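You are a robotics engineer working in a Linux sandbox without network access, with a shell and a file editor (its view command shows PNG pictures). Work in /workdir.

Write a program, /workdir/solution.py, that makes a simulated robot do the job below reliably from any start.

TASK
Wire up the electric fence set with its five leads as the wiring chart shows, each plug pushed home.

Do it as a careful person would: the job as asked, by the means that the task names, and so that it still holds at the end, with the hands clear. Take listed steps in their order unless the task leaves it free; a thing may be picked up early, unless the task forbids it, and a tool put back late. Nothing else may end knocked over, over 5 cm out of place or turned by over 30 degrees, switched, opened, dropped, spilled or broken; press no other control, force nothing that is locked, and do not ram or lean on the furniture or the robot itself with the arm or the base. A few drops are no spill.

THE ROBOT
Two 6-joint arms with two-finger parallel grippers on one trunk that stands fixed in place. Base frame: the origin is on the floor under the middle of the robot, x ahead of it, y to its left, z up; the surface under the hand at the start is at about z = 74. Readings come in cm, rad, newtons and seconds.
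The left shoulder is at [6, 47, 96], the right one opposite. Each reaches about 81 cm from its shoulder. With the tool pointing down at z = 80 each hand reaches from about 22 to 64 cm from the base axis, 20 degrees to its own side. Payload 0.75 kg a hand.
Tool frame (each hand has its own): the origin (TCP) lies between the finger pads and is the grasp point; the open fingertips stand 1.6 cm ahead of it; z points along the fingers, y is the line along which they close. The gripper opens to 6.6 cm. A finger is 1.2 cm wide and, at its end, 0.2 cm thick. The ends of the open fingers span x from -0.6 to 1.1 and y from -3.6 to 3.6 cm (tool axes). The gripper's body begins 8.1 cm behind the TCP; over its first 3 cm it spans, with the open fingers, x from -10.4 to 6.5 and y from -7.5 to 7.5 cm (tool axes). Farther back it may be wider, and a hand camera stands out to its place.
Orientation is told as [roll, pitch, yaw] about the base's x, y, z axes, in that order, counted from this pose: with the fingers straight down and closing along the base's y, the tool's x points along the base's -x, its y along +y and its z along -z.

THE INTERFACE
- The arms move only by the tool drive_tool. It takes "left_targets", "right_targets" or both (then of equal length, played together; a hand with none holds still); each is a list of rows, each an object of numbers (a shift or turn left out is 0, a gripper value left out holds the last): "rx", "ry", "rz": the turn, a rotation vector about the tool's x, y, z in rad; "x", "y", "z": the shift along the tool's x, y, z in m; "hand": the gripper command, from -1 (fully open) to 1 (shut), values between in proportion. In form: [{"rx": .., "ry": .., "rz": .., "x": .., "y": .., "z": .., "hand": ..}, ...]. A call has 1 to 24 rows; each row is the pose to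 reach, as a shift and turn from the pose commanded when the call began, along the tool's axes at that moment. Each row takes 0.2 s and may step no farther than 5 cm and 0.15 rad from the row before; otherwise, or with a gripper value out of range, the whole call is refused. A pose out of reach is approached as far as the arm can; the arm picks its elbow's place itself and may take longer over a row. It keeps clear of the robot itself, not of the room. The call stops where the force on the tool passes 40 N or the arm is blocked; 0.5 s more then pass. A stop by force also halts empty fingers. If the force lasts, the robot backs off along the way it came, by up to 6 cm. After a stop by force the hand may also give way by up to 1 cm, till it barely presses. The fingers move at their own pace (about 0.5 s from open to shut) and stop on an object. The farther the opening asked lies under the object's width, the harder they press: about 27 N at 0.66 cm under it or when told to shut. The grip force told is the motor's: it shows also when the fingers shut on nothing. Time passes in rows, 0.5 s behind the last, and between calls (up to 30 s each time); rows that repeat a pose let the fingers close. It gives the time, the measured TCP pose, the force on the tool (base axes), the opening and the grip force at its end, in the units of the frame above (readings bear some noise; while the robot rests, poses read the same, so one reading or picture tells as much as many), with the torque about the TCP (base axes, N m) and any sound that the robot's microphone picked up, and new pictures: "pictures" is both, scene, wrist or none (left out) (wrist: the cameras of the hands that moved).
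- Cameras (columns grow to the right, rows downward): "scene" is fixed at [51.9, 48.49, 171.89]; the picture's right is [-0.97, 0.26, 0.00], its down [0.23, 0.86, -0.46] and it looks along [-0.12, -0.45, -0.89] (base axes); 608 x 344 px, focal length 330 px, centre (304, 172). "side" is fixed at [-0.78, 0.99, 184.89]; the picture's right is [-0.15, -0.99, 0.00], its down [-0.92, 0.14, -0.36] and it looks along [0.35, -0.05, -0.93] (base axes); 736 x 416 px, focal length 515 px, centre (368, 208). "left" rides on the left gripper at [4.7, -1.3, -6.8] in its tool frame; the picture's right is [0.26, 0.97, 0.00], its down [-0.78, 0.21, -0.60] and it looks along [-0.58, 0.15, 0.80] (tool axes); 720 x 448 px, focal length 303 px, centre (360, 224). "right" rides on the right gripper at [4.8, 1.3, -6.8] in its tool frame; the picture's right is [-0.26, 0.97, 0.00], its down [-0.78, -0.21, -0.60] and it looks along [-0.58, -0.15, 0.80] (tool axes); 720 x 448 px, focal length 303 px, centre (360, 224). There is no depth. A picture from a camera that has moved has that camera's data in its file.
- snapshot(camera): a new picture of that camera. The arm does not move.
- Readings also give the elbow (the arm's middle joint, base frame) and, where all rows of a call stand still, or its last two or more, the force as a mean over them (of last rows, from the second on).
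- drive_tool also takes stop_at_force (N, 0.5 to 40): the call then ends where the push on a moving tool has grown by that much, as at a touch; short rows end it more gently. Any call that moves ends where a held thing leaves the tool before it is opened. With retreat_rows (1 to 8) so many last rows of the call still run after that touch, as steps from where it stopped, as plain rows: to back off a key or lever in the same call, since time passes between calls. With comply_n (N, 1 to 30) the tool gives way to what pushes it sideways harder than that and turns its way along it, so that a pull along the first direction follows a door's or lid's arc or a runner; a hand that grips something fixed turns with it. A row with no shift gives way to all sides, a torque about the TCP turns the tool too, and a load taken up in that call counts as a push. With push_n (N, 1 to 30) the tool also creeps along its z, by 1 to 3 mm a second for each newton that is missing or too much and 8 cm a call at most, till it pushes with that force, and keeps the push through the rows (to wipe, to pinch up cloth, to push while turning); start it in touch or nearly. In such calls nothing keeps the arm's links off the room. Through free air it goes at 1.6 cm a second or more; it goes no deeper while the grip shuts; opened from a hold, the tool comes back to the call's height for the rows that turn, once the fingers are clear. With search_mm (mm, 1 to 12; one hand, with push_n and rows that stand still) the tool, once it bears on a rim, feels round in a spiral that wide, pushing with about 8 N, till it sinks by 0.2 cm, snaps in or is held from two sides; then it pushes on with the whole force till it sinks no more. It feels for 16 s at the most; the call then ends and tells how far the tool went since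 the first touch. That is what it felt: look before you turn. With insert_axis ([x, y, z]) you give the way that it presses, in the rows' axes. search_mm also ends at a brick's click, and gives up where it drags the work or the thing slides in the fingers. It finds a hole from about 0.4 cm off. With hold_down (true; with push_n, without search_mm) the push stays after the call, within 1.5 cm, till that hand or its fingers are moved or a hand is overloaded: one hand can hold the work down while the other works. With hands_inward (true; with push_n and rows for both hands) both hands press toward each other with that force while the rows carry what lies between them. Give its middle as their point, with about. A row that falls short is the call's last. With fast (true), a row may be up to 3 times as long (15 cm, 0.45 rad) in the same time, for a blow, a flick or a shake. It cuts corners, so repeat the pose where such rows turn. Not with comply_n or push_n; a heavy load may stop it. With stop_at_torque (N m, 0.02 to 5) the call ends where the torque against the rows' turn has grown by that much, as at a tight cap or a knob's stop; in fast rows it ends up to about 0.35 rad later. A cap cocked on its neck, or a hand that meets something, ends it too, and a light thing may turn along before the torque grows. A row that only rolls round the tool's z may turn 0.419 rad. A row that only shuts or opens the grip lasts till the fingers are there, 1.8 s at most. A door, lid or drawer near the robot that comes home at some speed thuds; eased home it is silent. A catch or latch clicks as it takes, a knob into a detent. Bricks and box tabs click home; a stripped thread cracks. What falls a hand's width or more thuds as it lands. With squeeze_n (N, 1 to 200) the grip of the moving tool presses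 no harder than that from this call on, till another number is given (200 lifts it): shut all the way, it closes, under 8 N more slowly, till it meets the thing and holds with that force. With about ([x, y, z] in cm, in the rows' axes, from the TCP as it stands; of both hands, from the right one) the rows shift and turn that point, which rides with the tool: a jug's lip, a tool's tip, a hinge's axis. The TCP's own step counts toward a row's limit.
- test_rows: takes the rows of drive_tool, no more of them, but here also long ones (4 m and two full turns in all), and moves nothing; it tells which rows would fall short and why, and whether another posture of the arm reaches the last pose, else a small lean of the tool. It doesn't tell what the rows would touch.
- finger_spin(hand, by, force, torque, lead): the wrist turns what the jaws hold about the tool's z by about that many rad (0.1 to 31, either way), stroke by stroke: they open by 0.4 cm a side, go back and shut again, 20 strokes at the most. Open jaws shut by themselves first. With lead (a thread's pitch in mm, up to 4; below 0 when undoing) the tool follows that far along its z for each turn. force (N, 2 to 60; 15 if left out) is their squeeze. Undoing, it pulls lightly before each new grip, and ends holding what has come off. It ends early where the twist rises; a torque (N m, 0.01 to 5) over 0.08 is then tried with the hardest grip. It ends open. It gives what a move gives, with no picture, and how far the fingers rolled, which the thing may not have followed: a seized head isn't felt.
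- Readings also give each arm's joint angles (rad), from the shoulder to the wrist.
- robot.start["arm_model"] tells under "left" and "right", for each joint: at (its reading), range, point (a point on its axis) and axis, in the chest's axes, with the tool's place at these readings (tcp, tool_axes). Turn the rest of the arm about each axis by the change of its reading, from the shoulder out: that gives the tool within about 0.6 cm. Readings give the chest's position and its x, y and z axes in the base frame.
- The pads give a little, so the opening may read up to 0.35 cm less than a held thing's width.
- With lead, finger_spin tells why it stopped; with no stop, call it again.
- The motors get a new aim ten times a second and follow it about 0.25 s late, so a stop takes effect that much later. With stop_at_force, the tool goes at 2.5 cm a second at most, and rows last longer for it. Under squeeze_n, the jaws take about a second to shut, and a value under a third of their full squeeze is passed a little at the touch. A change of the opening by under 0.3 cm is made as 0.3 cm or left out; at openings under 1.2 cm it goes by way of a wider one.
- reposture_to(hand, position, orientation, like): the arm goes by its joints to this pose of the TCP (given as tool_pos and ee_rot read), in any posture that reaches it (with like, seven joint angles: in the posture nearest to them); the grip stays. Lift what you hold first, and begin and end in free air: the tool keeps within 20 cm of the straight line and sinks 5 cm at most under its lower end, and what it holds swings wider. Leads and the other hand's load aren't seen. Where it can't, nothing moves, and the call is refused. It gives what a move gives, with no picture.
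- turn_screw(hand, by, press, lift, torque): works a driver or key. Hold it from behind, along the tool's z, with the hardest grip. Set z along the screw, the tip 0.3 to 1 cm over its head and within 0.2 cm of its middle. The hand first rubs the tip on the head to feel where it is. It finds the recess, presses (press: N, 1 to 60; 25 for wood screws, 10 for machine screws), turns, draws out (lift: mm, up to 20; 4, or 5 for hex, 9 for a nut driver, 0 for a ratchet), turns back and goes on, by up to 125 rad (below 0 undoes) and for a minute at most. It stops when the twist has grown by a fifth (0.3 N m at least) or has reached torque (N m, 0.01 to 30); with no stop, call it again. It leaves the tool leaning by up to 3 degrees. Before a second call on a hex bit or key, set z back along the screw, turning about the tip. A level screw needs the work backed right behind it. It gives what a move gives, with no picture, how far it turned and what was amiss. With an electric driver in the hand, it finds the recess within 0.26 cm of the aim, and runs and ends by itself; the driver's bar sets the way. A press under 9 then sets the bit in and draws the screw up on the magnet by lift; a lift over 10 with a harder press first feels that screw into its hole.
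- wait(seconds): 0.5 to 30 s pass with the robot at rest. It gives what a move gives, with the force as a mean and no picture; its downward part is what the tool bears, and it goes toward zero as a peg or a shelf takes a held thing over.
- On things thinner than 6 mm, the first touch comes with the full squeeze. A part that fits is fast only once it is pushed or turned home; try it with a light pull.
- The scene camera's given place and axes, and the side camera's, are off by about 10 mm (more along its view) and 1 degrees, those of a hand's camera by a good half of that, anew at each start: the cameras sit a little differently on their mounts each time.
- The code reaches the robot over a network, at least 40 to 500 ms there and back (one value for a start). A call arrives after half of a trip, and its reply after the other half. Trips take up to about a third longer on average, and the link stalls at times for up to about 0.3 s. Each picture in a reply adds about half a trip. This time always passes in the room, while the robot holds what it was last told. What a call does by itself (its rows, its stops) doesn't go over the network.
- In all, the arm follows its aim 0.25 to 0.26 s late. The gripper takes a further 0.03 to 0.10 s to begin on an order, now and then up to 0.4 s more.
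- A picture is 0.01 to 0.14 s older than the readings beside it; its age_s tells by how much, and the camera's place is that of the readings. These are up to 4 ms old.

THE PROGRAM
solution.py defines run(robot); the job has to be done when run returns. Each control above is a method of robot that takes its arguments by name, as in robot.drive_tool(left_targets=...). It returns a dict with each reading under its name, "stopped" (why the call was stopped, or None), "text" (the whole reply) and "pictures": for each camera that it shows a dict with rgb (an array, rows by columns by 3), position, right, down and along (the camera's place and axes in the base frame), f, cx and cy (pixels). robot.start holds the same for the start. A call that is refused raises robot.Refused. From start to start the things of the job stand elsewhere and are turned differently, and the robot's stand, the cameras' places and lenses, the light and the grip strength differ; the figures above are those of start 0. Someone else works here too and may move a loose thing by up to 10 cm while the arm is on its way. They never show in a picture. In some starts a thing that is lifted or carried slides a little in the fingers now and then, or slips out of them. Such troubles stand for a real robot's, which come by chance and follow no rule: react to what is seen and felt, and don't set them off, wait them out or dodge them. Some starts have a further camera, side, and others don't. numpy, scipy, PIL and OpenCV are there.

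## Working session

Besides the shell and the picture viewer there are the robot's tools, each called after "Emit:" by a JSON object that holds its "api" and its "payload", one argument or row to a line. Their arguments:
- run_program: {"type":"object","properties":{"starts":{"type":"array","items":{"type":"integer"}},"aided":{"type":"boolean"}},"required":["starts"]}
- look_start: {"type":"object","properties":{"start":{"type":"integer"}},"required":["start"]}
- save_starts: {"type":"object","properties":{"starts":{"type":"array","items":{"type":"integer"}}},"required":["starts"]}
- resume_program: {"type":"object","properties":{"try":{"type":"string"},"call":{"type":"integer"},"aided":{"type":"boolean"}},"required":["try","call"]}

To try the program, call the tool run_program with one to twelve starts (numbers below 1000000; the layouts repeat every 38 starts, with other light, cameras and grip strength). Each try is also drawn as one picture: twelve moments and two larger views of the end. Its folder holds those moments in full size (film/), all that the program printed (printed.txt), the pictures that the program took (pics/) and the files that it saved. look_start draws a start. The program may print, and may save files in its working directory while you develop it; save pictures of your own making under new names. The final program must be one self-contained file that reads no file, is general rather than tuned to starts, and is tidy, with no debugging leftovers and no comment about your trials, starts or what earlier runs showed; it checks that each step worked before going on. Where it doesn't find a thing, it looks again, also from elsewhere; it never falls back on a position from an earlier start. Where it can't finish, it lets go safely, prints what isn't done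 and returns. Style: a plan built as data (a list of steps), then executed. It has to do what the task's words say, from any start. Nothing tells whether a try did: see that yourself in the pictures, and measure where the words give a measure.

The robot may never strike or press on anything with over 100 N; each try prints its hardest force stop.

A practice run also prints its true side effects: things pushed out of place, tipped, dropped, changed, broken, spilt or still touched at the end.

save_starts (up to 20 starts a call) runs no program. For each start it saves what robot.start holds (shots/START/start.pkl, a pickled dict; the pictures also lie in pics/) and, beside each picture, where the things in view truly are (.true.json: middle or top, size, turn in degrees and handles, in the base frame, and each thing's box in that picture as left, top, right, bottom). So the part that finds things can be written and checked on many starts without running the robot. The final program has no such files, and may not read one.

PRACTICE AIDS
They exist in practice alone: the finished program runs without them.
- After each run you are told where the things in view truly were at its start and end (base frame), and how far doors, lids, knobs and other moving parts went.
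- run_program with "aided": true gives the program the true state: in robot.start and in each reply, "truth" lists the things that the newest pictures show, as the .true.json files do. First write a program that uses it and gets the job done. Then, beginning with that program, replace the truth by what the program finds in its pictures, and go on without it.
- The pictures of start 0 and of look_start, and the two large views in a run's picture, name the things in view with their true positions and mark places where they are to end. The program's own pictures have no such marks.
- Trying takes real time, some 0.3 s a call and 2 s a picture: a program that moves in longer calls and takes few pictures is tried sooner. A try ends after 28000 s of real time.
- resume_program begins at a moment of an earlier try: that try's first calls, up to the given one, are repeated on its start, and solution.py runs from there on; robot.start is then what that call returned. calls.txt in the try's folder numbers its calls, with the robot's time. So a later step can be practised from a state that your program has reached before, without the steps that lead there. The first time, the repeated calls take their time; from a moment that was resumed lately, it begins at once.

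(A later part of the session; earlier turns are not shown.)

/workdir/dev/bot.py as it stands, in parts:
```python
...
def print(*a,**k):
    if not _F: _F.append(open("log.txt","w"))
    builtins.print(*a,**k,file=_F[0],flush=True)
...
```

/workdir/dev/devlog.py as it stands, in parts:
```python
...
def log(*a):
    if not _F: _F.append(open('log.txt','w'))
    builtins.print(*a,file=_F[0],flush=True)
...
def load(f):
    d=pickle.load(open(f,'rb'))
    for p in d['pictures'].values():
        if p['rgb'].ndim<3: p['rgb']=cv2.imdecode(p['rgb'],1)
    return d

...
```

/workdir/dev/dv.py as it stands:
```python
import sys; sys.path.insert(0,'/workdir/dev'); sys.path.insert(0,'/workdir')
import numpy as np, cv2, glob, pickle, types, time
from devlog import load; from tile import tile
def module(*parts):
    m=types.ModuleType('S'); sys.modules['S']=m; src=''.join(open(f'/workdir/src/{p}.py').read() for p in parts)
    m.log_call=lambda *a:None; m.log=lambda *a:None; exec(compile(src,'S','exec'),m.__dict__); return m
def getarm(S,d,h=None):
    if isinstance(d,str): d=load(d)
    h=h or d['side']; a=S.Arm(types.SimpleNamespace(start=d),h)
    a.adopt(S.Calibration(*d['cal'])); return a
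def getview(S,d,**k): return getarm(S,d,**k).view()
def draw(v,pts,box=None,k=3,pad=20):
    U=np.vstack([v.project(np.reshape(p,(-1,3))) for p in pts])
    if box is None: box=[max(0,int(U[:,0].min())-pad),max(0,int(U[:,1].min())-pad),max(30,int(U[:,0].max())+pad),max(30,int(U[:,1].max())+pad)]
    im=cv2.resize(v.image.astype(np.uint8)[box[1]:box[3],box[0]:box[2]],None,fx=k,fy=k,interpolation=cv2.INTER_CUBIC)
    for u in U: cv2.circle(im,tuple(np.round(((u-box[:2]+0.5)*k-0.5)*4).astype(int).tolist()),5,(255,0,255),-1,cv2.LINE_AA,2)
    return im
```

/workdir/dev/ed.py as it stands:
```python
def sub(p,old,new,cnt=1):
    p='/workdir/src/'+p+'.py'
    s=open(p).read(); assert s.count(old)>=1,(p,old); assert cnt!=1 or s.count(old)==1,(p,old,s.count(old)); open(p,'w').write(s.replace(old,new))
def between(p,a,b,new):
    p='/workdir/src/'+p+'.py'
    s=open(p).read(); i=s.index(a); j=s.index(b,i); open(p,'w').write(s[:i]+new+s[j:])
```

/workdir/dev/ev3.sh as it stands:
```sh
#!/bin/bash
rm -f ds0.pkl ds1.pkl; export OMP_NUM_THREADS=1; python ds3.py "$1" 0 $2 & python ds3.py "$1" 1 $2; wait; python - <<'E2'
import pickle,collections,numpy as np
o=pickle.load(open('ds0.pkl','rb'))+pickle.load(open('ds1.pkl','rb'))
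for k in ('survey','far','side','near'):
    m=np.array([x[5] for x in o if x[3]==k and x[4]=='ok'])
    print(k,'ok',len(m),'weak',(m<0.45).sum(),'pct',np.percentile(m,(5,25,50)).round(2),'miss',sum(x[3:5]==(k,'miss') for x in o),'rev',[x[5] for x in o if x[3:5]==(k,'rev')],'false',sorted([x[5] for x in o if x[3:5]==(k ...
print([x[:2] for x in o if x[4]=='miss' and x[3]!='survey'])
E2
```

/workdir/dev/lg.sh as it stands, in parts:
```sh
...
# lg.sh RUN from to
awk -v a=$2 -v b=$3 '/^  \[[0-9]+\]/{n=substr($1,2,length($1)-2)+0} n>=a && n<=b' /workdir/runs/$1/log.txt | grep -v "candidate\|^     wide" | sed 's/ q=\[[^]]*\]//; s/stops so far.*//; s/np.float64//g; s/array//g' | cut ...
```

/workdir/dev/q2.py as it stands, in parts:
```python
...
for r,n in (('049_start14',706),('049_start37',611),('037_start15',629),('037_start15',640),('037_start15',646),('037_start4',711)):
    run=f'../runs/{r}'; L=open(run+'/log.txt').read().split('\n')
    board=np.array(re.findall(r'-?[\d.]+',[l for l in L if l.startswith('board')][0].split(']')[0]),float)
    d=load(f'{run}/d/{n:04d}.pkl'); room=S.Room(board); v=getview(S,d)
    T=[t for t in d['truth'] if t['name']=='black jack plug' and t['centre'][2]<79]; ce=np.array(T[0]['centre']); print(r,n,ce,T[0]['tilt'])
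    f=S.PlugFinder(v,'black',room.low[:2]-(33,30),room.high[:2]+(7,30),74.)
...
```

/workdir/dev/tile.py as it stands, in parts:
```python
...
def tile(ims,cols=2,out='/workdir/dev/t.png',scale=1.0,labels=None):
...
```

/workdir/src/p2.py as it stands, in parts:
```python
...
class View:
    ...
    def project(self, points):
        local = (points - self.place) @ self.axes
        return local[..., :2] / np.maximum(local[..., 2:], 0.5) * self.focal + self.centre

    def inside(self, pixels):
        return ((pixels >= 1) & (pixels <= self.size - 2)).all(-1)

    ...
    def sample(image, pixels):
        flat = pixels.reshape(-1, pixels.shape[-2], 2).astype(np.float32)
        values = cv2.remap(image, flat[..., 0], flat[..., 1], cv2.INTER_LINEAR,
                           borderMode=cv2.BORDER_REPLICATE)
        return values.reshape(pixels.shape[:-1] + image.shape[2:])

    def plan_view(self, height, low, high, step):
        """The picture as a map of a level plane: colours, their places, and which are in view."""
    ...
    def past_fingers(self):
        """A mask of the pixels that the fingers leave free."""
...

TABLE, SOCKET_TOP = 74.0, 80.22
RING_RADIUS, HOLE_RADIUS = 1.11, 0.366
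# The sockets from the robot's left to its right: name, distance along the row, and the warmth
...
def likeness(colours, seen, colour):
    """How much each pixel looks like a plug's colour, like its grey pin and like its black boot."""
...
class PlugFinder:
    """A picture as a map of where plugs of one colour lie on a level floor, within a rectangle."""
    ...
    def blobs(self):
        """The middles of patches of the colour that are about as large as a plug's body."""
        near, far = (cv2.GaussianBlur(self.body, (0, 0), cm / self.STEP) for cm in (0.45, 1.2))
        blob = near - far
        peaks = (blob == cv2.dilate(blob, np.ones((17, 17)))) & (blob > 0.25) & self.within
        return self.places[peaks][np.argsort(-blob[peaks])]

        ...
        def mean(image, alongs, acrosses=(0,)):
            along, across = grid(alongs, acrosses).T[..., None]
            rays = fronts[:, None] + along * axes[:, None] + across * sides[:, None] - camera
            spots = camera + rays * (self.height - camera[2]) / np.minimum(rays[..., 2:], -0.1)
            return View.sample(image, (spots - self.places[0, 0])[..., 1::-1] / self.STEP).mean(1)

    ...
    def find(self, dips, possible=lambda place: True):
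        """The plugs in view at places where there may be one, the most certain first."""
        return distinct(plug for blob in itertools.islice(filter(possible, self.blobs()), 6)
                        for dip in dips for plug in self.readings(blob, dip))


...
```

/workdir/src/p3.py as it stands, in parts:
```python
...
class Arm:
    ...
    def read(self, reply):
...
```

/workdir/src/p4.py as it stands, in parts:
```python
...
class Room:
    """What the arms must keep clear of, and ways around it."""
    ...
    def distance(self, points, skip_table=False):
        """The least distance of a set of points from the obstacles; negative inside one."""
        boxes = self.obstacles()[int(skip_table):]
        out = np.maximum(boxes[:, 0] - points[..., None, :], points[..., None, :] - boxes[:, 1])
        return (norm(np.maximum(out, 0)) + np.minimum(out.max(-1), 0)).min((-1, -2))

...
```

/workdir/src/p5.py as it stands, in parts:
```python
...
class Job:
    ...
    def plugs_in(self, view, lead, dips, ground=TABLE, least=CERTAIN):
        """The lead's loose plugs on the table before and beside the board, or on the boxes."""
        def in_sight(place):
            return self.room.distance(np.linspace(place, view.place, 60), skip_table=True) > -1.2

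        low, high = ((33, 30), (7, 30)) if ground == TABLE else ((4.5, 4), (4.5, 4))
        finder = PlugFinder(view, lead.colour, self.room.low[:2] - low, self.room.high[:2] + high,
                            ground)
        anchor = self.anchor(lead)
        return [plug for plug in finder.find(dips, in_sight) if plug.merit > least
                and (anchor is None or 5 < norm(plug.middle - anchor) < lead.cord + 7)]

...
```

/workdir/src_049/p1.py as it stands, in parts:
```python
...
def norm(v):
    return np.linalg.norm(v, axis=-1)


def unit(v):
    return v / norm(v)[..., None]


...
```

```bash
cd /workdir/dev; sed -i "s/^for r,n in .*/import os; exec(os.environ.get('PATCH',''),S.__dict__)\nfor r,n in eval(sys.argv[1]):/" q2.py; PATCH="LIM=0.9;WID=0.28
$(cat pa.txt)" python q2.py "(('049_start14',706),('049_start37',611),('037_start15',633),('037_start15',638),('037_start15',640),('037_start4',711))" | cut -c1-150
```

```text
049_start14 706 [43.3  4.  76.1] 54
 blob [45.38  6.12 74.69]
     candidate [45.64  5.91 74.66] [-0.99 -0.13 -0.05] dip -0.00 colour 0.93 support 0.46
     candidate [45.95  5.73 74.84] [-0.99 -0.12 -0.05] dip -0.00 colour 0.00 support 0.49
     candidate [44.32  4.51 75.7 ] [-0.84 -0.5   0.21] dip -0.30 colour 0.68 support 0.37
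     candidate [44.35  4.45 75.43] [-0.66 -0.66  0.37] dip -0.30 colour 0.00 support 0.48
     candidate [44.56  4.33 76.08] [-0.88  0.33 -0.34] dip 0.45 colour 0.88 support 0.20
     candidate [44.39  3.83 76.17] [-0.53  0.61 -0.58] dip 0.45 colour 0.00 support 0.56
     candidate [44.21  4.51 75.71] [ 0.44  0.78 -0.46] dip 0.45 colour 0.00 support 0.44
     candidate [44.21  4.51 75.71] [ 0.44  0.78 -0.46] dip 0.45 colour 0.00 support 0.44
     candidate [41.5   1.39 77.63] [ 0.29  0.56 -0.77] dip 0.90 colour 0.63 support -0.11
     candidate [42.41  2.23 77.93] [ 0.67  0.64 -0.37] dip 0.90 colour 0.72 support 0.33
 blob [48.76  9.88 74.69]
     candidate [49.03 10.19 74.8 ] [ 0.46  0.89 -0.06] dip -0.00 colour 0.00 support 0.19
     candidate [49.5   9.67 74.52] [ 0.31  0.92 -0.24] dip -0.00 colour 0.00 support 0.33
     candidate [48.86  8.84 74.85] [-0.48  0.84  0.26] dip -0.30 colour 0.60 support 0.18
     candidate [48.42  8.76 75.29] [-0.65  0.75  0.09] dip -0.30 colour 0.00 support 0.39
 blob [48.38  6.38 74.69]
     candidate [48.36  6.36 74.91] [-0.99  0.1  -0.03] dip -0.00 colour 0.84 support 0.20
     candidate [48.92  6.26 74.62] [-1.    0.05  0.05] dip -0.00 colour 0.00 support 0.34
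     candidate [48.66  6.3  74.87] [ 0.94 -0.33  0.06] dip -0.00 colour 0.00 support 0.14
     candidate [48.41  6.94 75.41] [ 0.91 -0.32 -0.27] dip -0.00 colour 0.00 support 0.28
     candidate [47.72  5.11 75.78] [ 0.96 -0.16  0.23] dip -0.30 colour 0.89 support 0.03
     candidate [47.84  6.17 75.18] [ 0.96 -0.    0.26] dip -0.30 colour 0.00 support 0.31
     candidate [47.32  4.72 75.67] [-0.25 -0.93  0.28] dip -0.30 colour 1.18 support 0.17
     candidate [47.99  3.86 75.29] [-0.55 -0.78  0.28] dip -0.30 colour 0.00 support 0.47
     candidate [45.59  3.87 76.42] [ 0.89  0.12 -0.45] dip 0.45 colour 0.89 support 0.13
     candidate [46.13  1.48 76.74] [ 0.85  0.28 -0.46] dip 0.45 colour 0.00 support 0.48
     candidate [45.61  4.02 76.38] [-0.1   0.89 -0.44] dip 0.45 colour 0.97 support 0.19
     candidate [44.77  4.19 76.04] [ 0.27  0.81 -0.52] dip 0.45 colour 0.00 support 0.44
     candidate [44.18  2.68 77.06] [-0.39  0.53 -0.75] dip 0.90 colour 0.00 support 0.17
     candidate [42.31  1.36 77.38] [ 0.38  0.75 -0.55] dip 0.90 colour 0.00 support 0.46
049_start37 611 [39.8  2.8 74.9] 78
 blob [40.8   2.94 74.69]
     candidate [41.62  3.22 74.08] [-0.95  0.31  0.08] dip -0.00 colour 0.71 support 0.54
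     candidate [41.64  3.25 74.06] [-0.94  0.32  0.07] dip -0.00 colour 0.69 support 0.54
     candidate [41.6   2.85 74.29] [ 0.85 -0.52  0.08] dip -0.00 colour 0.00 support 0.27
     candidate [41.17  2.74 74.65] [ 0.86 -0.5   0.09] dip -0.00 colour 0.00 support 0.50
     candidate [40.66  2.18 75.06] [-0.97 -0.04  0.23] dip -0.30 colour 0.79 support 0.41
     candidate [40.01  1.23 75.24] [-0.94 -0.04  0.34] dip -0.30 colour 0.00 support 0.53
     candidate [41.38  2.18 74.71] [ 0.34 -0.87  0.36] dip -0.30 colour 1.04 support 0.24
     candidate [40.16  0.88 75.36] [ 0.29 -0.88  0.38] dip -0.30 colour 0.00 support 0.47
     candidate [39.77  1.76 75.43] [ 0.43  0.78 -0.46] dip 0.45 colour 0.00 support 0.11
     candidate [39.63  1.5  75.17] [ 0.39  0.76 -0.53] dip 0.45 colour 0.00 support 0.59
     candidate [38.31 -0.79 77.32] [ 0.21  0.63 -0.75] dip 0.90 colour 0.00 support -0.07
     candidate [39.12 -0.59 77.27] [ 0.52  0.69 -0.51] dip 0.90 colour 0.00 support 0.64
 blob [42.42  2.32 74.69]
     candidate [41.47  2.83 74.53] [-0.92  0.39 -0.01] dip -0.00 colour 0.91 support 0.53
     candidate [41.65  3.27 74.05] [-0.95  0.32  0.07] dip -0.00 colour 0.72 support 0.54
     candidate [42.64  1.99 74.75] [ 0.9  -0.43  0.05] dip -0.00 colour 0.00 support 0.19
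     candidate [41.46  3.09 74.18] [ 0.92 -0.4   0.04] dip -0.00 colour 0.00 support 0.46
     candidate [41.98  2.01 74.82] [ 0.42 -0.87  0.27] dip -0.30 colour 0.79 support 0.24
     candidate [40.72  1.72 74.77] [ 0.36 -0.87  0.34] dip -0.30 colour 0.00 support 0.45
     candidate [41.12  1.75 75.28] [-0.94 -0.03  0.35] dip -0.30 colour 0.99 support 0.26
     candidate [40.46  1.3  75.11] [-0.96  0.04  0.28] dip -0.30 colour 0.00 support 0.52
     candidate [41.07  1.53 75.43] [-0.09  0.89 -0.44] dip 0.45 colour 0.80 support 0.36
     candidate [39.93  1.64 75.09] [ 0.34  0.77 -0.54] dip 0.45 colour 0.00 support 0.61
037_start15 633 [22.6  7.4 74.7] 90
 blob [22.87  6.41 74.69]
     candidate [22.98  5.49 74.58] [ 0.09 -1.    0.03] dip -0.00 colour 0.00 support 0.39
     candidate [22.88  6.3  74.64] [ 0.19 -0.98 -0.  ] dip -0.00 colour 0.00 support 0.52
     candidate [22.86  6.44 74.32] [-0.21  0.98  0.02] dip -0.00 colour 0.96 support 0.65
     candidate [22.86  6.44 74.32] [-0.21  0.98  0.02] dip -0.00 colour 0.96 support 0.65
     candidate [22.87  6.36 74.71] [-0.2   0.93  0.32] dip -0.30 colour 0.86 support 0.58
     candidate [22.89  6.61 73.87] [-0.19  0.98  0.05] dip -0.30 colour 0.97 support 0.64
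     candidate [23.05  5.52 75.68] [ 0.38 -0.91  0.18] dip -0.30 colour 0.73 support 0.26
     candidate [22.85  6.31 74.83] [ 0.17 -0.94  0.3 ] dip -0.30 colour 0.00 support 0.50
     candidate [22.79  6.49 75.22] [-0.19  0.89 -0.42] dip 0.45 colour 1.01 support 0.53
     candidate [22.86  6.29 74.97] [-0.08  0.58 -0.81] dip 0.45 colour 0.00 support 0.63
     candidate [22.98  5.34 76.08] [ 0.19 -0.84 -0.52] dip 0.90 colour 0.00 support 0.38
     candidate [23.08  4.67 76.63] [ 0.07 -0.07 -0.99] dip 0.90 colour 0.00 support 0.57
     candidate [22.71  6.1  76.65] [ 0.01  0.58 -0.81] dip 0.90 colour 0.74 support 0.45
     candidate [22.84  5.89 76.15] [-0.08  0.57 -0.82] dip 0.90 colour 0.00 support 0.63
037_start15 638 [22.6  7.4 74.7] 90
 blob [22.87  6.41 74.69]
     candidate [22.99  5.59 74.61] [ 0.1  -0.99  0.04] dip -0.00 colour 0.00 support 0.40
     candidate [22.86  6.39 74.67] [ 0.2  -0.98 -0.  ] dip -0.00 colour 0.00 support 0.52
     candidate [22.86  6.56 74.28] [-0.21  0.98  0.  ] dip -0.00 colour 0.93 support 0.65
     candidate [22.86  6.56 74.28] [-0.21  0.98  0.  ] dip -0.00 colour 0.93 support 0.65
     candidate [22.79  6.78 74.83] [-0.18  0.97  0.16] dip -0.30 colour 0.00 support 0.46
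     candidate [22.86  6.69 73.96] [-0.22  0.98  0.02] dip -0.30 colour 0.95 support 0.65
     candidate [22.99  5.81 75.43] [ 0.4  -0.9   0.16] dip -0.30 colour 0.65 support 0.26
     candidate [22.93  5.97 74.91] [ 0.18 -0.96  0.22] dip -0.30 colour 0.00 support 0.47
     candidate [22.76  6.61 75.36] [-0.08  0.89 -0.46] dip 0.45 colour 0.95 support 0.51
     candidate [22.98  5.86 74.44] [-0.11  0.73 -0.68] dip 0.45 colour 0.74 support 0.58
     candidate [22.95  5.82 75.16] [ 0.21 -0.9  -0.38] dip 0.90 colour 0.00 support 0.40
     candidate [23.03  5.05 76.55] [ 0.09 -0.16 -0.98] dip 0.90 colour 0.00 support 0.55
     candidate [22.83  5.84 76.55] [-0.1   0.57 -0.82] dip 0.90 colour 0.56 support 0.64
     candidate [22.83  5.84 76.55] [-0.1   0.57 -0.82] dip 0.90 colour 0.56 support 0.64
037_start15 640 [22.6  7.4 74.7] 90
 blob [22.62  6.41 74.69]
     candidate [22.58  6.2  74.43] [-0.18  0.98  0.03] dip -0.00 colour 1.28 support 0.55
     candidate [23.05  6.2  74.51] [-0.2   0.98  0.02] dip -0.00 colour 0.00 support 0.56
     candidate [22.7   6.29 74.63] [-0.08  0.98  0.17] dip -0.30 colour 1.25 support 0.51
     candidate [23.79  6.66 75.75] [-0.01  0.97  0.26] dip -0.30 colour 0.00 support 0.61
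     candidate [22.86  6.36 74.86] [-0.42  0.84 -0.35] dip 0.45 colour 1.22 support 0.48
     candidate [24.23  6.99 76.57] [-0.44  0.78 -0.45] dip 0.45 colour 0.00 support 0.56
     candidate [23.44  6.44 75.67] [-0.27 -0.87 -0.42] dip 0.45 colour 0.93 support 0.28
     candidate [23.76  6.88 75.78] [-0.24 -0.79 -0.57] dip 0.45 colour 0.00 support 0.50
     candidate [23.31  7.14 75.74] [-0.59  0.25 -0.77] dip 0.90 colour 1.16 support 0.36
     candidate [23.76  9.84 76.43] [-0.57 -0.02 -0.82] dip 0.90 colour 0.00 support 0.58
037_start4 711 [ 34.9 -15.   74.7] 82
 blob [ 35.18 -14.89  74.69]
     candidate [ 35.74 -14.94  74.2 ] [-0.89  0.46  0.01] dip -0.00 colour 1.46 support 0.59
     candidate [ 35.74 -14.94  74.2 ] [-0.89  0.46  0.01] dip -0.00 colour 1.46 support 0.59
     candidate [ 35.56 -15.12  74.75] [ 0.82 -0.52  0.25] dip -0.30 colour 0.00 support 0.38
     candidate [ 35.   -15.79  75.6 ] [ 0.87 -0.48  0.1 ] dip -0.30 colour 0.00 support 0.46
     candidate [ 35.68 -14.91  74.23] [-0.87  0.49 -0.08] dip -0.30 colour 1.39 support 0.64
     candidate [ 35.68 -14.91  74.23] [-0.87  0.49 -0.08] dip -0.30 colour 1.39 support 0.64
     candidate [ 35.54 -15.12  74.66] [-0.81  0.55 -0.2 ] dip 0.45 colour 1.44 support 0.61
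     candidate [ 35.54 -15.12  74.66] [-0.81  0.55 -0.2 ] dip 0.45 colour 1.44 support 0.61
     candidate [ 35.67 -14.98  74.34] [ 0.89 -0.22 -0.39] dip 0.45 colour 0.00 support 0.42
     candidate [ 35.31 -15.37  74.84] [ 0.84 -0.05 -0.55] dip 0.45 colour 0.00 support 0.50
     candidate [ 35.01 -15.42  75.77] [-0.32  0.57 -0.76] dip 0.90 colour 0.00 support 0.41
     candidate [ 34.18 -16.11  76.86] [ 0.17  0.42 -0.89] dip 0.90 colour 0.00 support 0.59
```

View /workdir/dev/t.png

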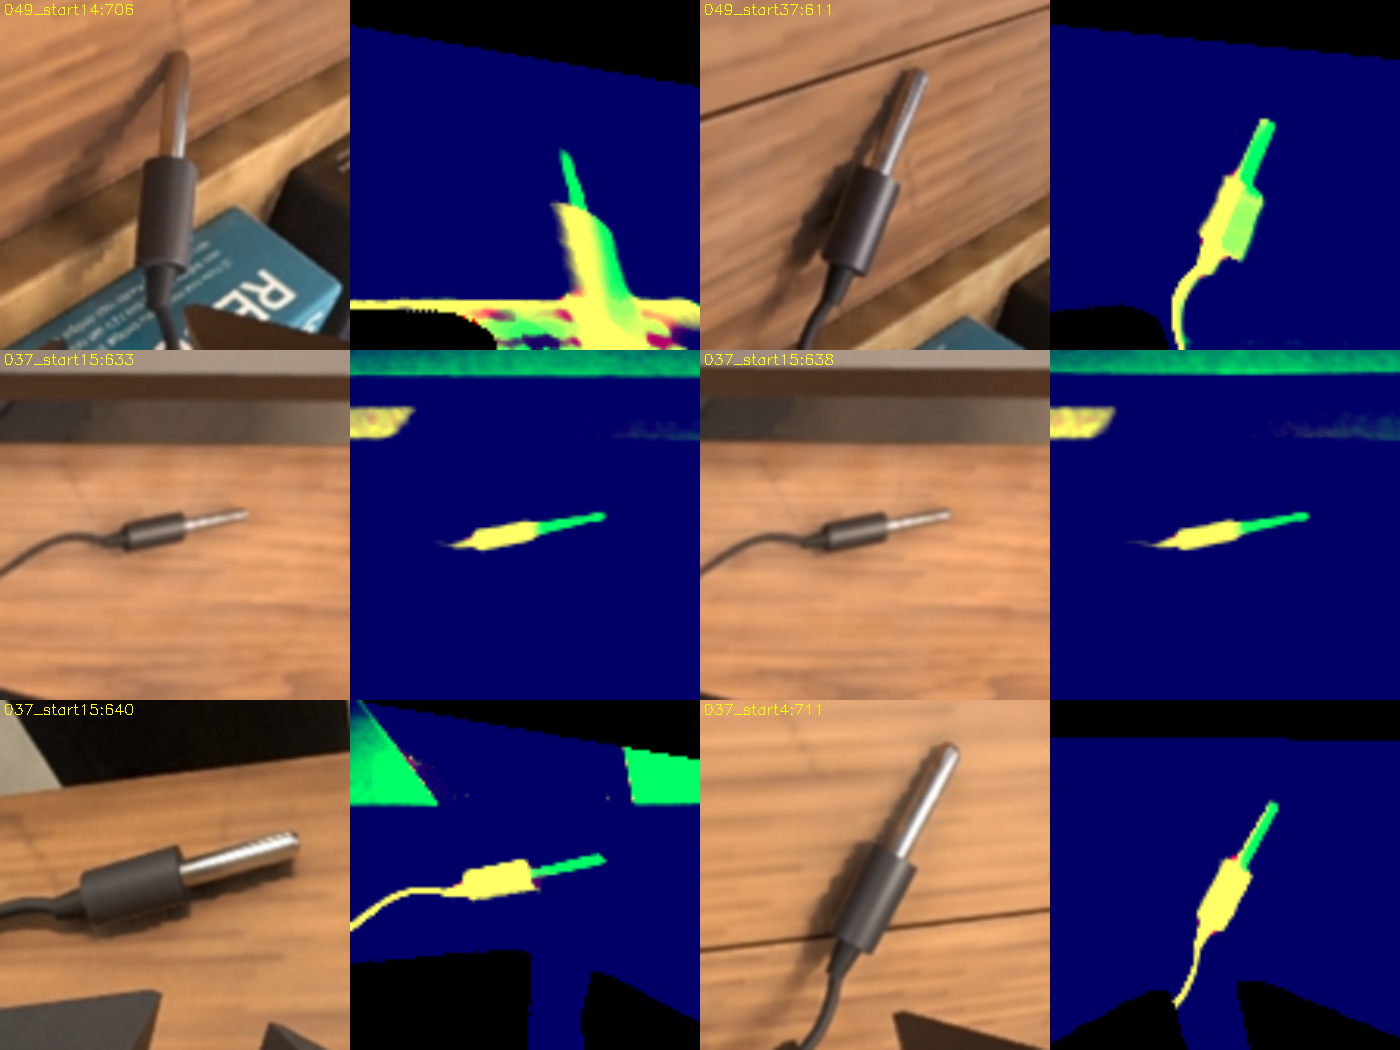

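```bash
cd /workdir/dev; cat > q3.py <<'EOF'
from dv import *
import re,os
S=module('p1','p2','p3','p4','p5'); norm=S.norm
exec(os.environ.get('PATCH',''),S.__dict__)
np.set_printoptions(precision=2,suppress=True)
for r,n in eval(sys.argv[1]):
    run=f'../runs/{r}'; L=open(run+'/log.txt').read().split('\n')
    board=np.array(re.findall(r'-?[\d.]+',[l for l in L if l.startswith('board')][0].split(']')[0]),float)
    d=load(f'{run}/d/{n:04d}.pkl'); room=S.Room(board); v=getview(S,d)
    print(board,[t['centre'] for t in d['truth'] if t['name']=='black jack plug'])
    f=S.PlugFinder(v,'black',room.low[:2]-(33,30),room.high[:2]+(7,30),74.)
    ins=lambda place: room.distance(np.linspace(place, v.place, 60), skip_table=True) > -1.2
    print([tuple(b[:2].round()) for b in filter(ins,f.blobs())])
    print([(p.middle,round(p.merit,2)) for p in f.find(S.DIPS,ins)])
EOF
PATCH="LIM=0.9;WID=0.28
$(cat pa.txt)" python q3.py "(('037_start15',633),('037_start15',638),('037_start15',640),('037_start4',711))" | sed 's/np.float64//g'
```

```text
[49.99 27.54  0.  ] [[22.6, 7.4, 74.7], [24.1, -20.8, 74.7]]
[((24.0), (-20.0)), ((18.0), (-11.0)), ((18.0), (-5.0)), ((33.0), (19.0)), ((18.0), (-8.0)), ((18.0), (1.0)), ((23.0), (6.0)), ((36.0), (35.0)), ((32.0), (25.0)), ((33.0), (27.0)), ((34.0), (31.0)), ((53.0), (-59.0)), ((52.0), (-57.0)), ((51.0), (-53.0)), ((51.0), (-49.0))]
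[(array([ 24.23, -19.87,  74.33]), (0.59)), (array([33.13, 18.82, 74.66]), (0.31))]
[49.99 27.54  0.  ] [[22.6, 7.4, 74.7], [24.1, -20.8, 74.7]]
[((24.0), (-19.0)), ((18.0), (1.0)), ((18.0), (-11.0)), ((18.0), (-4.0)), ((33.0), (18.0)), ((18.0), (-5.0)), ((18.0), (-1.0)), ((18.0), (-8.0)), ((23.0), (6.0)), ((34.0), (30.0)), ((32.0), (25.0)), ((35.0), (32.0)), ((32.0), (23.0)), ((53.0), (-59.0)), ((51.0), (-50.0)), ((51.0), (-53.0))]
[(array([ 24.25, -19.75,  74.4 ]), (0.58))]
[49.99 27.54  0.  ] [[22.6, 7.4, 74.7], [24.1, -20.8, 74.7]]
[((41.0), (3.0)), ((23.0), (6.0)), ((40.0), (20.0)), ((33.0), (23.0)), ((26.0), (-11.0)), ((23.0), (-29.0)), ((40.0), (16.0)), ((41.0), (14.0)), ((25.0), (-29.0)), ((41.0), (1.0))]
[(array([22.58,  6.2 , 74.43]), (0.7))]
[49.68 27.73  0.  ] [[34.9, -15.0, 74.7], [44.9, -37.6, 76.4]]
[((46.0), (-38.0)), ((35.0), (-15.0))]
[(array([ 35.74, -14.94,  74.2 ]), (0.86)), (array([ 46.52, -37.93,  74.84]), (0.29))]
```

```bash
cd /workdir/dev; python - <<'EOF'
from ed import *
between('p2','def likeness(','    if colour == "black":','''def likeness(colours, seen, colour):
    """How much each pixel looks like a plug's colour, like its grey pin and like its black boot."""
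    def against_wood(part):
        return part * cv2.blur(wood, (61, 61)) / (cv2.blur(wood * part, (61, 61)) + 1e-9)

    hue, saturation, value = np.moveaxis(cv2.cvtColor(colours / 255, cv2.COLOR_RGB2HSV), -1, 0)
    wood = np.float32(seen & (hue > 12) & (hue < 48) & (saturation > 0.15))
    grey = np.clip((0.8 - against_wood(saturation)) / 0.25, 0, 1)
    black = grey * np.clip((0.9 - against_wood(value)) / 0.28, 0, 1)
''')
EOF
sed -n '/^def likeness/,/^class/p' ../src/p2.py; cat ed.py
```

```text
def likeness(colours, seen, colour):
    """How much each pixel looks like a plug's colour, like its grey pin and like its black boot."""
    def against_wood(part):
        return part * cv2.blur(wood, (61, 61)) / (cv2.blur(wood * part, (61, 61)) + 1e-9)

    hue, saturation, value = np.moveaxis(cv2.cvtColor(colours / 255, cv2.COLOR_RGB2HSV), -1, 0)
    wood = np.float32(seen & (hue > 12) & (hue < 48) & (saturation > 0.15))
    grey = np.clip((0.8 - against_wood(saturation)) / 0.25, 0, 1)
    black = grey * np.clip((0.9 - against_wood(value)) / 0.28, 0, 1)
    if colour == "black":
        return black, grey, black
    middle, tolerance, least = HUES[colour]
    off = abs((hue - middle + 180) % 360 - 180) / tolerance
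    body = np.clip((1 - off) / 0.35, 0, 1) * np.clip((saturation - least) / 0.1 + 0.5, 0, 1)
    return body, grey, black


class PlugFinder:
def sub(p,old,new,cnt=1):
    p='/workdir/src/'+p+'.py'
    s=open(p).read(); assert s.count(old)>=1,(p,old); assert cnt!=1 or s.count(old)==1,(p,old,s.count(old)); open(p,'w').write(s.replace(old,new))
def between(p,a,b,new):
    p='/workdir/src/'+p+'.py'
    s=open(p).read(); i=s.index(a); j=s.index(b,i); open(p,'w').write(s[:i]+new+s[j:])
```

```bash
cd /workdir/dev; python - <<'EOF'
from ed import *
sub('p2','''        return part * cv2.blur(wood, (61, 61)) / (cv2.blur(wood * part, (61, 61)) + 1e-9)
''','''        weight = wood + 1e-3
        return part * cv2.blur(weight, (61, 61)) / cv2.blur(wood * part + 5e-4, (61, 61))
''')
sub('p5','''        low, high = ((33, 30), (7, 30)) if ground == TABLE else ((4.5, 4), (4.5, 4))
        finder = PlugFinder(view, lead.colour, self.room.low[:2] - low, self.room.high[:2] + high,
                            ground)
        anchor = self.anchor(lead)
''','''        low, high = self.room.low[:2] - (4.5, 4), self.room.high[:2] + (4.5, 4)
        if ground == TABLE:
            low, high = np.array([TABLE_EDGE, low[1] - 26]), high + (2.5, 26)
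        finder, anchor = PlugFinder(view, lead.colour, low, high, ground), self.anchor(lead)
''')
sub('p2','TABLE, SOCKET_TOP = 74.0, 80.22\n','TABLE, SOCKET_TOP = 74.0, 80.22  # heights\nTABLE_EDGE = 20.0  # x\n')
sub('p2','self.blobs()), 6)','self.blobs()), 8)')
EOF
./ev3.sh '049_*'
```

```text
290.9849600791931
297.6747283935547
survey ok 365 weak 7 pct [0.56 0.76 0.86] miss 15 rev [0.36, 0.46] false [0.35, 0.36, 0.36, 0.39, 0.45, 0.45]
far ok 180 weak 0 pct [0.71 0.84 0.9 ] miss 0 rev [] false [0.34, 0.34, 0.34, 0.35, 0.35, 0.36]
side ok 144 weak 2 pct [0.59 0.82 0.95] miss 0 rev [0.32, 0.52] false []
near ok 245 weak 0 pct [0.74 0.97 1.07] miss 0 rev [] false []
[]
```

```bash
cd /workdir/dev; cat > cr.py <<'EOF'
# survey views of crossing cords
from dv import *
import re,itertools
S=module('p1','p2','p3','p4','p5'); norm=S.norm
def survey(run):
    L=open(run+'/log.txt').read().split('\n'); pend=[]
    for l in L:
        m=re.match(r'  \[(\d+)\].*w=([\d.]+).*PIC',l)
        if m and float(m[2])<3: pend.append(int(m[1]))
        if l.startswith('board'): break
    cal={}
    for f in sorted(glob.glob(run+'/d/*.pkl'))[::-1]:
        d=pickle.load(open(f,'rb')); cal.setdefault(d['side'],d['cal'])
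        if len(cal)==2: break
    V=[];T={}
    for n in pend:
        d=load(f'{run}/d/{n:04d}.pkl'); d['cal']=cal[d['side']]; V.append(getview(S,d))
        for col in ('yellow','blue','black','red','green'):
            P=np.array([t['centre'] for t in d.get('truth',[]) if t['name']==col+' jack plug'])
            if len(P)==2: T[col]=P
    return V,T
if __name__=='__main__':
  ims=[];lab=[]
  for run in sorted(r for g in sys.argv[1:] for r in glob.glob('../runs/'+g)):
    V,T=survey(run)
    for a,b in itertools.combinations(T,2):
        A,B=(np.linspace(*T[c],60) for c in (a,b)); D=norm(A[:,None]-B); i,j=np.unravel_index(D.argmin(),D.shape)
        if D.min()<1.5:
            c=A[i]; best=min((v for v in V if v.plan_view(74.2,c[:2]-3,c[:2]+3,0.5)[2].all()),key=lambda v:norm(v.place-c),default=None)
            if best is None: print(run,a,b,'unseen'); continue
            col,_,seen=best.plan_view(74.2,c[:2]-7,c[:2]+7,0.05)
            ims.append(col[::-1,::-1].astype(np.uint8).copy()); lab.append(f'{run[8:11]}_{run[17:]} {a} {b} {D.min():.1f} d{norm(best.place-c):.0f}')
  tile(ims,5,labels=lab,scale=1)
EOF
python cr.py '049_*' '037_*' '029_*'
```

```text
Traceback (most recent call last):
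  File "/workdir/dev/cr.py", line 25, in <module>
    V,T=survey(run)
        ~~~~~~^^^^^
  File "/workdir/dev/cr.py", line 13, in survey
    d=pickle.load(open(f,'rb')); cal.setdefault(d['side'],d['cal'])
                                                          ~^^^^^^^
KeyError: 'cal'
```

View /workdir/dev/t.png

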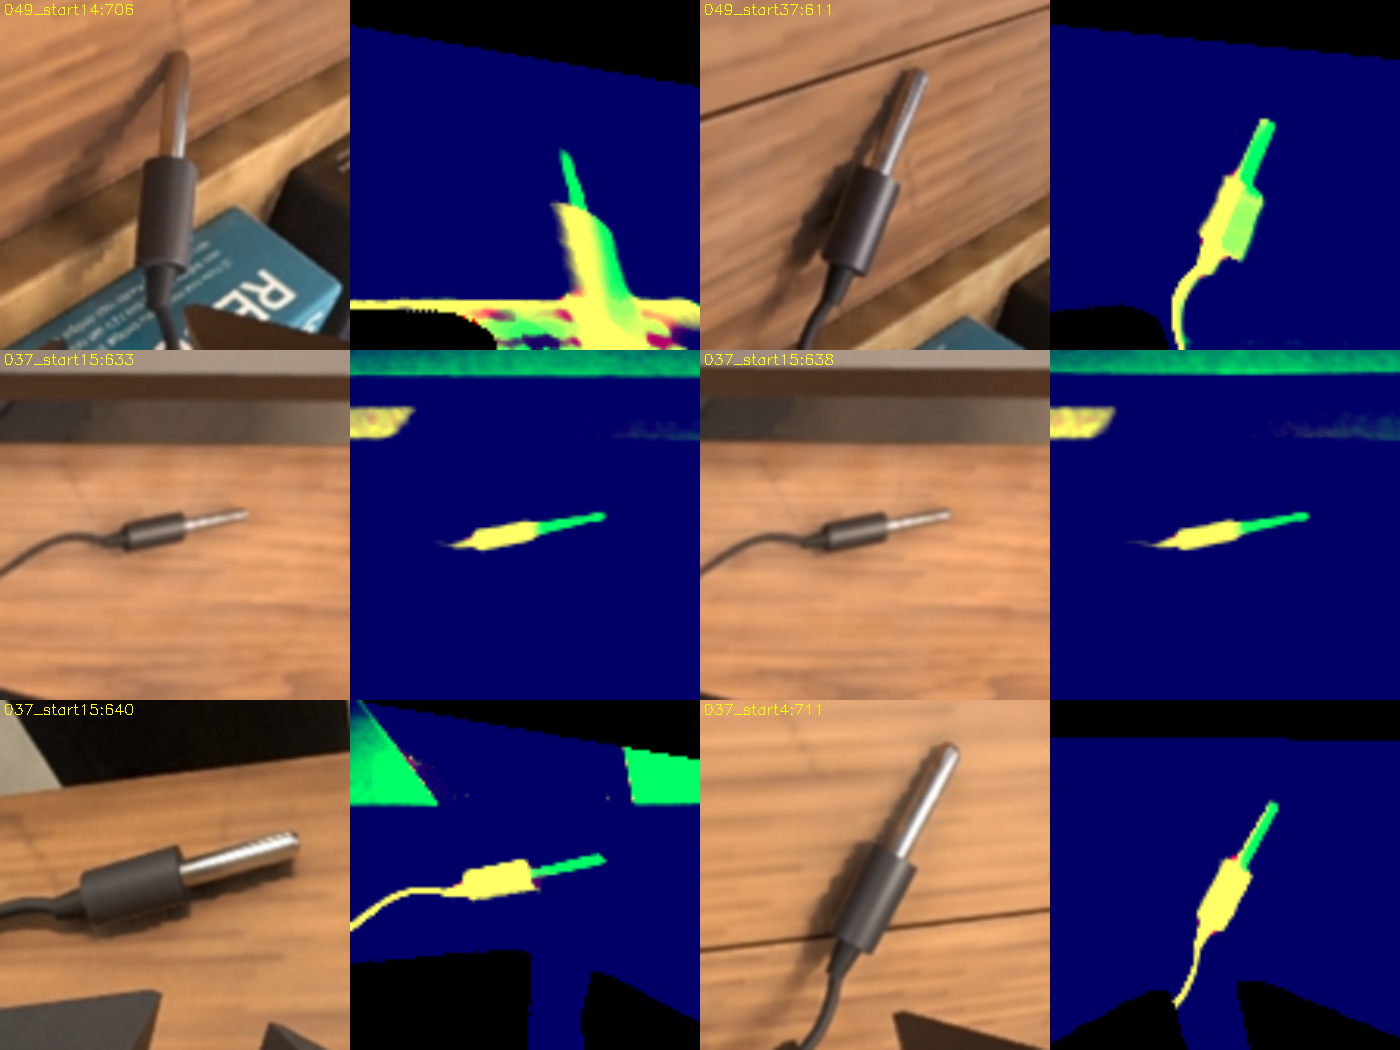

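```bash
cd /workdir/dev; python cr.py '049_*' '037_*'
```

```text
(no output)
```

View /workdir/dev/t.png

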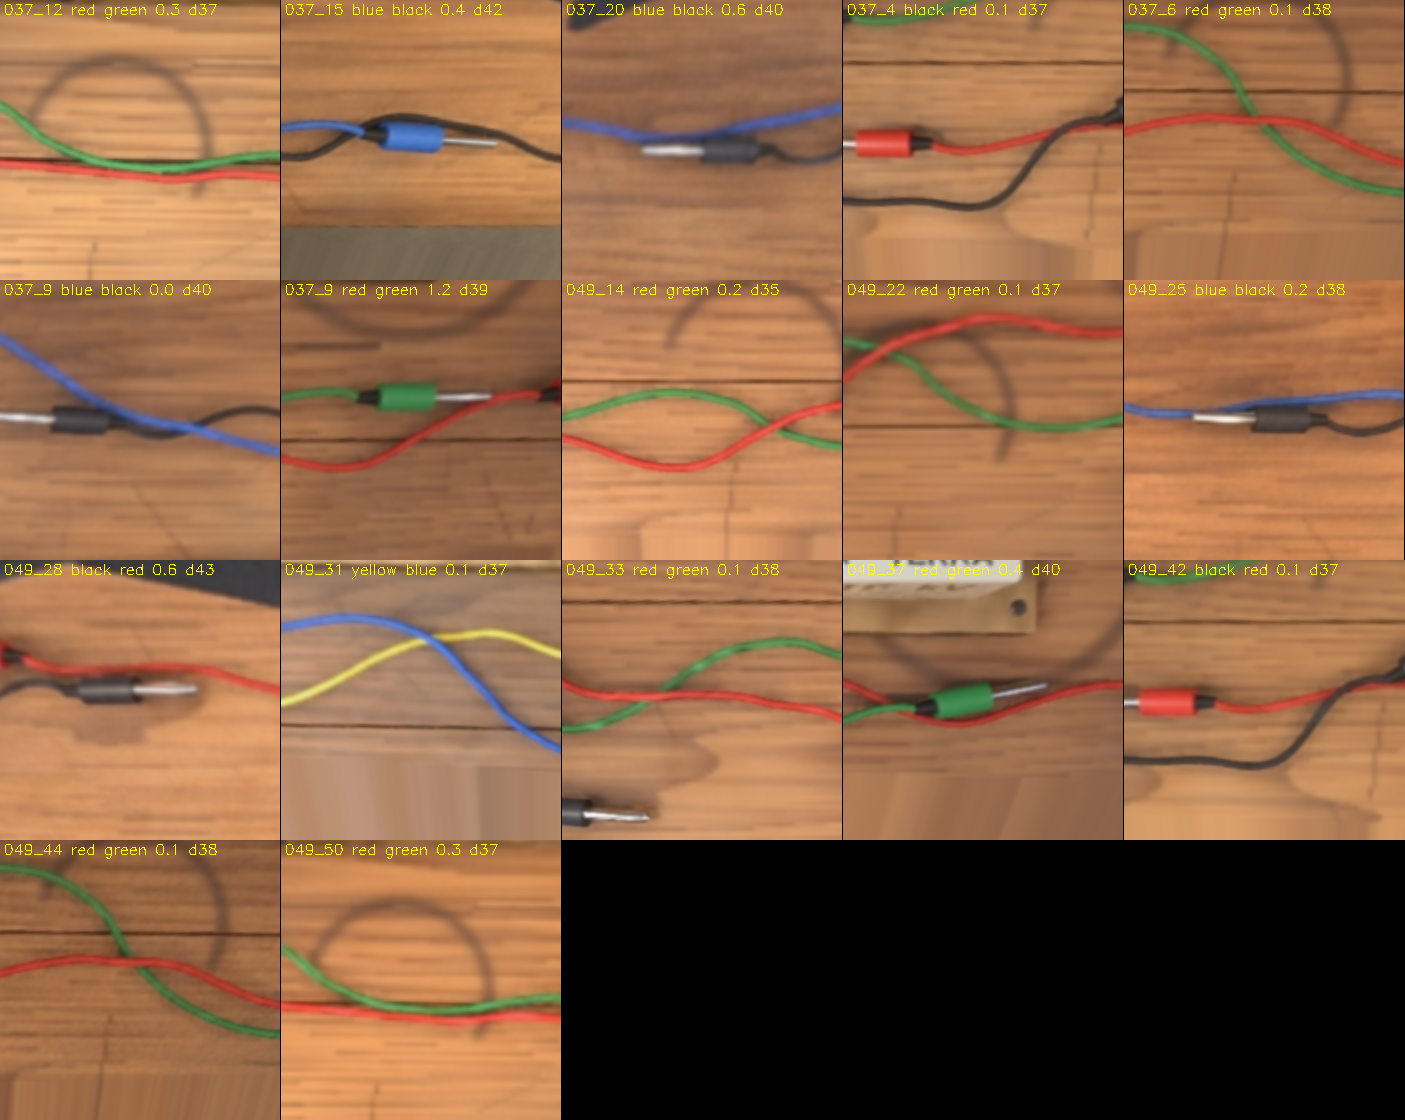

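```bash
cd /workdir/dev; cat > cr2.py <<'EOF'
from cr import *
from scipy.ndimage import median_filter
import warnings; warnings.simplefilter('ignore')
def bare(V,col,ends):
    run=S.unit(ends[1]-ends[0]); ends=ends+np.outer((4,-4),run); ends[:,2]=74.25
    places=np.linspace(*ends,200)[:,None]+np.outer(np.arange(-6,6,0.08),np.cross(run,S.Z_AXIS))
    R=[]
    for v in V:
        px=v.project(places); seen=v.inside(px)&(v.sample(v.past_fingers(),px)>0)
        w=S.likeness(v.sample(v.image,px),seen,col)[0].sum(1)
        w=np.where(seen[:,25:-25].all(1),w,np.nan)
        if np.isfinite(w).sum()>40 and np.nanmedian(w)>1: R.append(w/np.nanmedian(w))
    if not R: return np.nan,0,0,0
    r=np.nanmedian(R,0)
    return np.nanmin(r),len(R),np.isfinite(r).mean(),np.nanargmin(r)
for run in sorted(r for g in sys.argv[1:] for r in glob.glob('../runs/'+g)):
    V,T=survey(run)
    print(run[8:].ljust(12),' | '.join('%s %.2f n%d %.1f @%3d'%(c,*bare(V,c,T[c].copy())) if c in T else c+' -' for c in ('yellow','blue','black','red','green')))
EOF
python cr2.py '049_*' '037_*'
```

```text
037_start0   yellow 0.90 n1 1.0 @147 | blue 0.81 n3 1.0 @  7 | black 0.31 n2 1.0 @113 | red 0.87 n2 1.0 @135 | green 0.73 n3 0.9 @ 89
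037_start12  yellow 0.84 n2 1.0 @ 47 | blue 0.28 n3 0.8 @ 60 | black 0.33 n1 1.0 @ 53 | red 0.43 n2 1.0 @146 | green 0.00 n3 1.0 @  0
037_start15  yellow 0.71 n2 1.0 @153 | blue 0.80 n1 1.0 @  9 | black 0.15 n1 1.0 @134 | red 0.80 n1 1.0 @ 70 | green 0.55 n1 1.0 @ 35
037_start20  yellow 0.84 n5 1.0 @105 | blue 0.00 n2 1.0 @132 | black 0.13 n2 1.0 @140 | red 0.85 n2 1.0 @ 57 | green 0.71 n3 1.0 @  0
037_start23  yellow 0.83 n2 1.0 @145 | blue 0.42 n2 1.0 @199 | black 0.76 n2 0.8 @106 | red 0.88 n1 0.9 @ 27 | green 0.47 n2 0.8 @187
037_start3   yellow 0.75 n2 1.0 @ 51 | blue nan n0 0.0 @  0 | black 0.48 n2 1.0 @112 | red 0.88 n2 0.6 @185 | green 0.87 n1 1.0 @ 67
037_start30  yellow 0.76 n2 1.0 @131 | blue 0.52 n2 1.0 @135 | black 0.36 n2 1.0 @171 | red 0.87 n3 1.0 @ 50 | green 0.84 n2 1.0 @151
037_start4   yellow 0.50 n2 1.0 @199 | blue 0.35 n3 1.0 @199 | black 0.42 n1 0.5 @189 | red 0.00 n2 1.0 @ 38 | green 0.87 n2 0.9 @142
037_start6   yellow 0.51 n4 1.0 @ 82 | blue 0.65 n3 1.0 @ 56 | black nan n0 0.0 @  0 | red 0.67 n2 1.0 @ 77 | green 0.00 n2 1.0 @101
037_start9   yellow 0.80 n1 1.0 @ 51 | blue 0.65 n1 1.0 @ 16 | black 0.44 n2 1.0 @195 | red 0.80 n2 0.9 @ 41 | green 0.02 n4 1.0 @  0
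049_start14  yellow 0.83 n2 1.0 @140 | blue 0.50 n2 1.0 @ 59 | black 0.04 n2 1.0 @142 | red 0.37 n3 1.0 @ 57 | green 0.00 n3 1.0 @ 97
049_start22  yellow 0.27 n4 1.0 @198 | blue 0.40 n2 1.0 @144 | black 0.00 n1 1.0 @ 30 | red 0.79 n2 1.0 @ 46 | green 0.00 n2 1.0 @ 69
049_start25  yellow 0.80 n2 1.0 @148 | blue 0.00 n1 1.0 @129 | black 0.39 n2 1.0 @ 98 | red 0.83 n2 1.0 @ 79 | green 0.00 n2 1.0 @ 56
049_start28  yellow 0.65 n3 1.0 @199 | blue 0.43 n2 1.0 @199 | black 0.38 n2 1.0 @182 | red 0.81 n2 1.0 @ 80 | green 0.75 n2 1.0 @108
049_start31  yellow 0.00 n4 1.0 @ 63 | blue 0.75 n3 1.0 @170 | black 0.46 n2 1.0 @ 54 | red 0.21 n4 0.9 @  0 | green 0.00 n3 1.0 @  0
049_start33  yellow 0.48 n3 1.0 @148 | blue 0.67 n2 1.0 @ 48 | black 0.54 n2 0.8 @ 97 | red 0.73 n4 1.0 @ 96 | green 0.00 n3 1.0 @ 30
049_start37  yellow 0.80 n3 1.0 @138 | blue 0.29 n2 1.0 @ 36 | black 0.24 n2 1.0 @ 35 | red 0.00 n4 1.0 @111 | green 0.50 n3 1.0 @ 64
049_start42  yellow 0.71 n3 1.0 @ 83 | blue 0.70 n4 1.0 @ 14 | black 0.12 n2 0.9 @189 | red 0.00 n2 1.0 @ 39 | green 0.71 n2 1.0 @ 84
049_start44  yellow 0.70 n2 1.0 @ 39 | blue 0.49 n3 1.0 @ 69 | black nan n0 0.0 @  0 | red 0.78 n2 1.0 @ 77 | green 0.00 n2 1.0 @101
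049_start50  yellow 0.69 n2 1.0 @ 57 | blue 0.72 n2 0.7 @155 | black 0.00 n1 1.0 @ 33 | red 0.25 n2 1.0 @144 | green 0.56 n4 1.0 @184
```

```bash
cd /workdir/dev; cat > cr2.py <<'EOF'
from cr import *
from scipy.ndimage import gaussian_filter1d as g1
C=('yellow','blue','black','red','green')
def cover(v,col,ends):
    run=S.unit(ends[1]-ends[0]); ends=ends+np.outer((4,-4),run); ends[:,2]=74.25
    places=np.linspace(*ends,200)[:,None]+np.outer(np.arange(-6,6,0.08),np.cross(run,S.Z_AXIS))
    px=v.project(places); seen=v.inside(px)&(v.sample(v.past_fingers(),px)>0)
    cols=v.sample(v.image,px); M={c:S.likeness(cols,seen,c)[0]*seen for c in C}
    own=g1(M[col],3,axis=0); w=own.sum(1); mid=np.round(own@np.arange(own.shape[1])/(w+1e-6)).astype(int); r=np.arange(200)
    ok=(w>0.3)&(g1(own,4,axis=1)[r,mid]*10>0.5*w)&seen[:,25:-25].all(1)
    return {c:((M[c]-M[col])[r,mid]*ok).max() if ok.any() else np.nan for c in C if c!=col}
for run in sorted(r for g in sys.argv[1:] for r in glob.glob('../runs/'+g)):
    V,T=survey(run); out=[]
    for a in T:
        R=[cover(v,a,T[a].copy()) for v in V]
        for b in R[0]:
            x=np.array([r[b] for r in R]); x=x[np.isfinite(x)]
            if len(x) and x.max()>0.15: out.append(f'{b}>{a} {np.round(x,1)}')
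    print(run[8:].ljust(12),' | '.join(out))
EOF
python cr2.py '049_*' '037_*'
```

```text
037_start0   black>blue [ 1.  0. -0. -1.]
037_start12  yellow>green [-0.  -1.   1.   0.9] | black>green [-0.  -1.   0.4  0.2]
037_start15  yellow>green [-0.2  1. ]
037_start20  black>blue [1.  0.6] | blue>black [0. 1.] | yellow>green [-0. -1.  1.  1.] | black>green [-0.  -0.9  0.9  0.8]
037_start23  black>blue [ 1. -1.] | yellow>green [ 0. -0.  1.  0.]
037_start3   
037_start30  blue>black [1. 0.]
037_start4   black>yellow [ 0.2  0.  -0.  -1. ] | black>blue [ 1.  1.  0. -1.] | black>red [-0.   0.7]
037_start6   yellow>green [1. 1.] | black>green [0.2 0.2]
037_start9   blue>black [0. 1.] | yellow>green [-0.  -1.   1.   0.2] | black>green [-0.  -0.9  0.2  0.3]
049_start14  blue>black [0. 1.] | yellow>green [-0.  1.  0.  0.] | red>green [-0.  1.  0.  0.]
049_start22  black>blue [ 0.2  1.  -0.9] | yellow>green [-0.  1.  0.] | red>green [-0.  1.  0.]
049_start25  black>blue [0. 1.] | blue>black [1. 0.] | yellow>green [1. 1. 0.] | black>green [0.8 0.7 0. ]
049_start28  black>yellow [ 1. -0. -0. -1.] | black>blue [ 1. -1.] | red>black [1. 0.]
049_start31  blue>yellow [ 0. -0.  0.  1. -0.] | black>yellow [ 1. -0.  0. -0. -0.] | yellow>green [ 0. -0. -1.  0.  1.  1.] | black>green [ 0.  -0.  -1.   0.   0.5  0.5]
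049_start33  black>yellow [ 1.  -0.   0.  -0.  -0.6] | blue>black [1.] | yellow>green [1. 1. 1. 1.] | black>green [0.2 0.4 0.4 0.2] | red>green [0.  1.  0.  0.8]
049_start37  yellow>green [-0. -1.  1.  0.] | black>green [-0.  -0.9  0.2  0. ]
049_start42  black>blue [ 1.  -0.  -0.  -0.9] | black>red [-0.   0.5]
049_start44  yellow>green [1. 1.] | black>green [0.3 0.2] | red>green [0.  0.3]
049_start50  yellow>green [ 1.  -0.6  0.   0. ]
```

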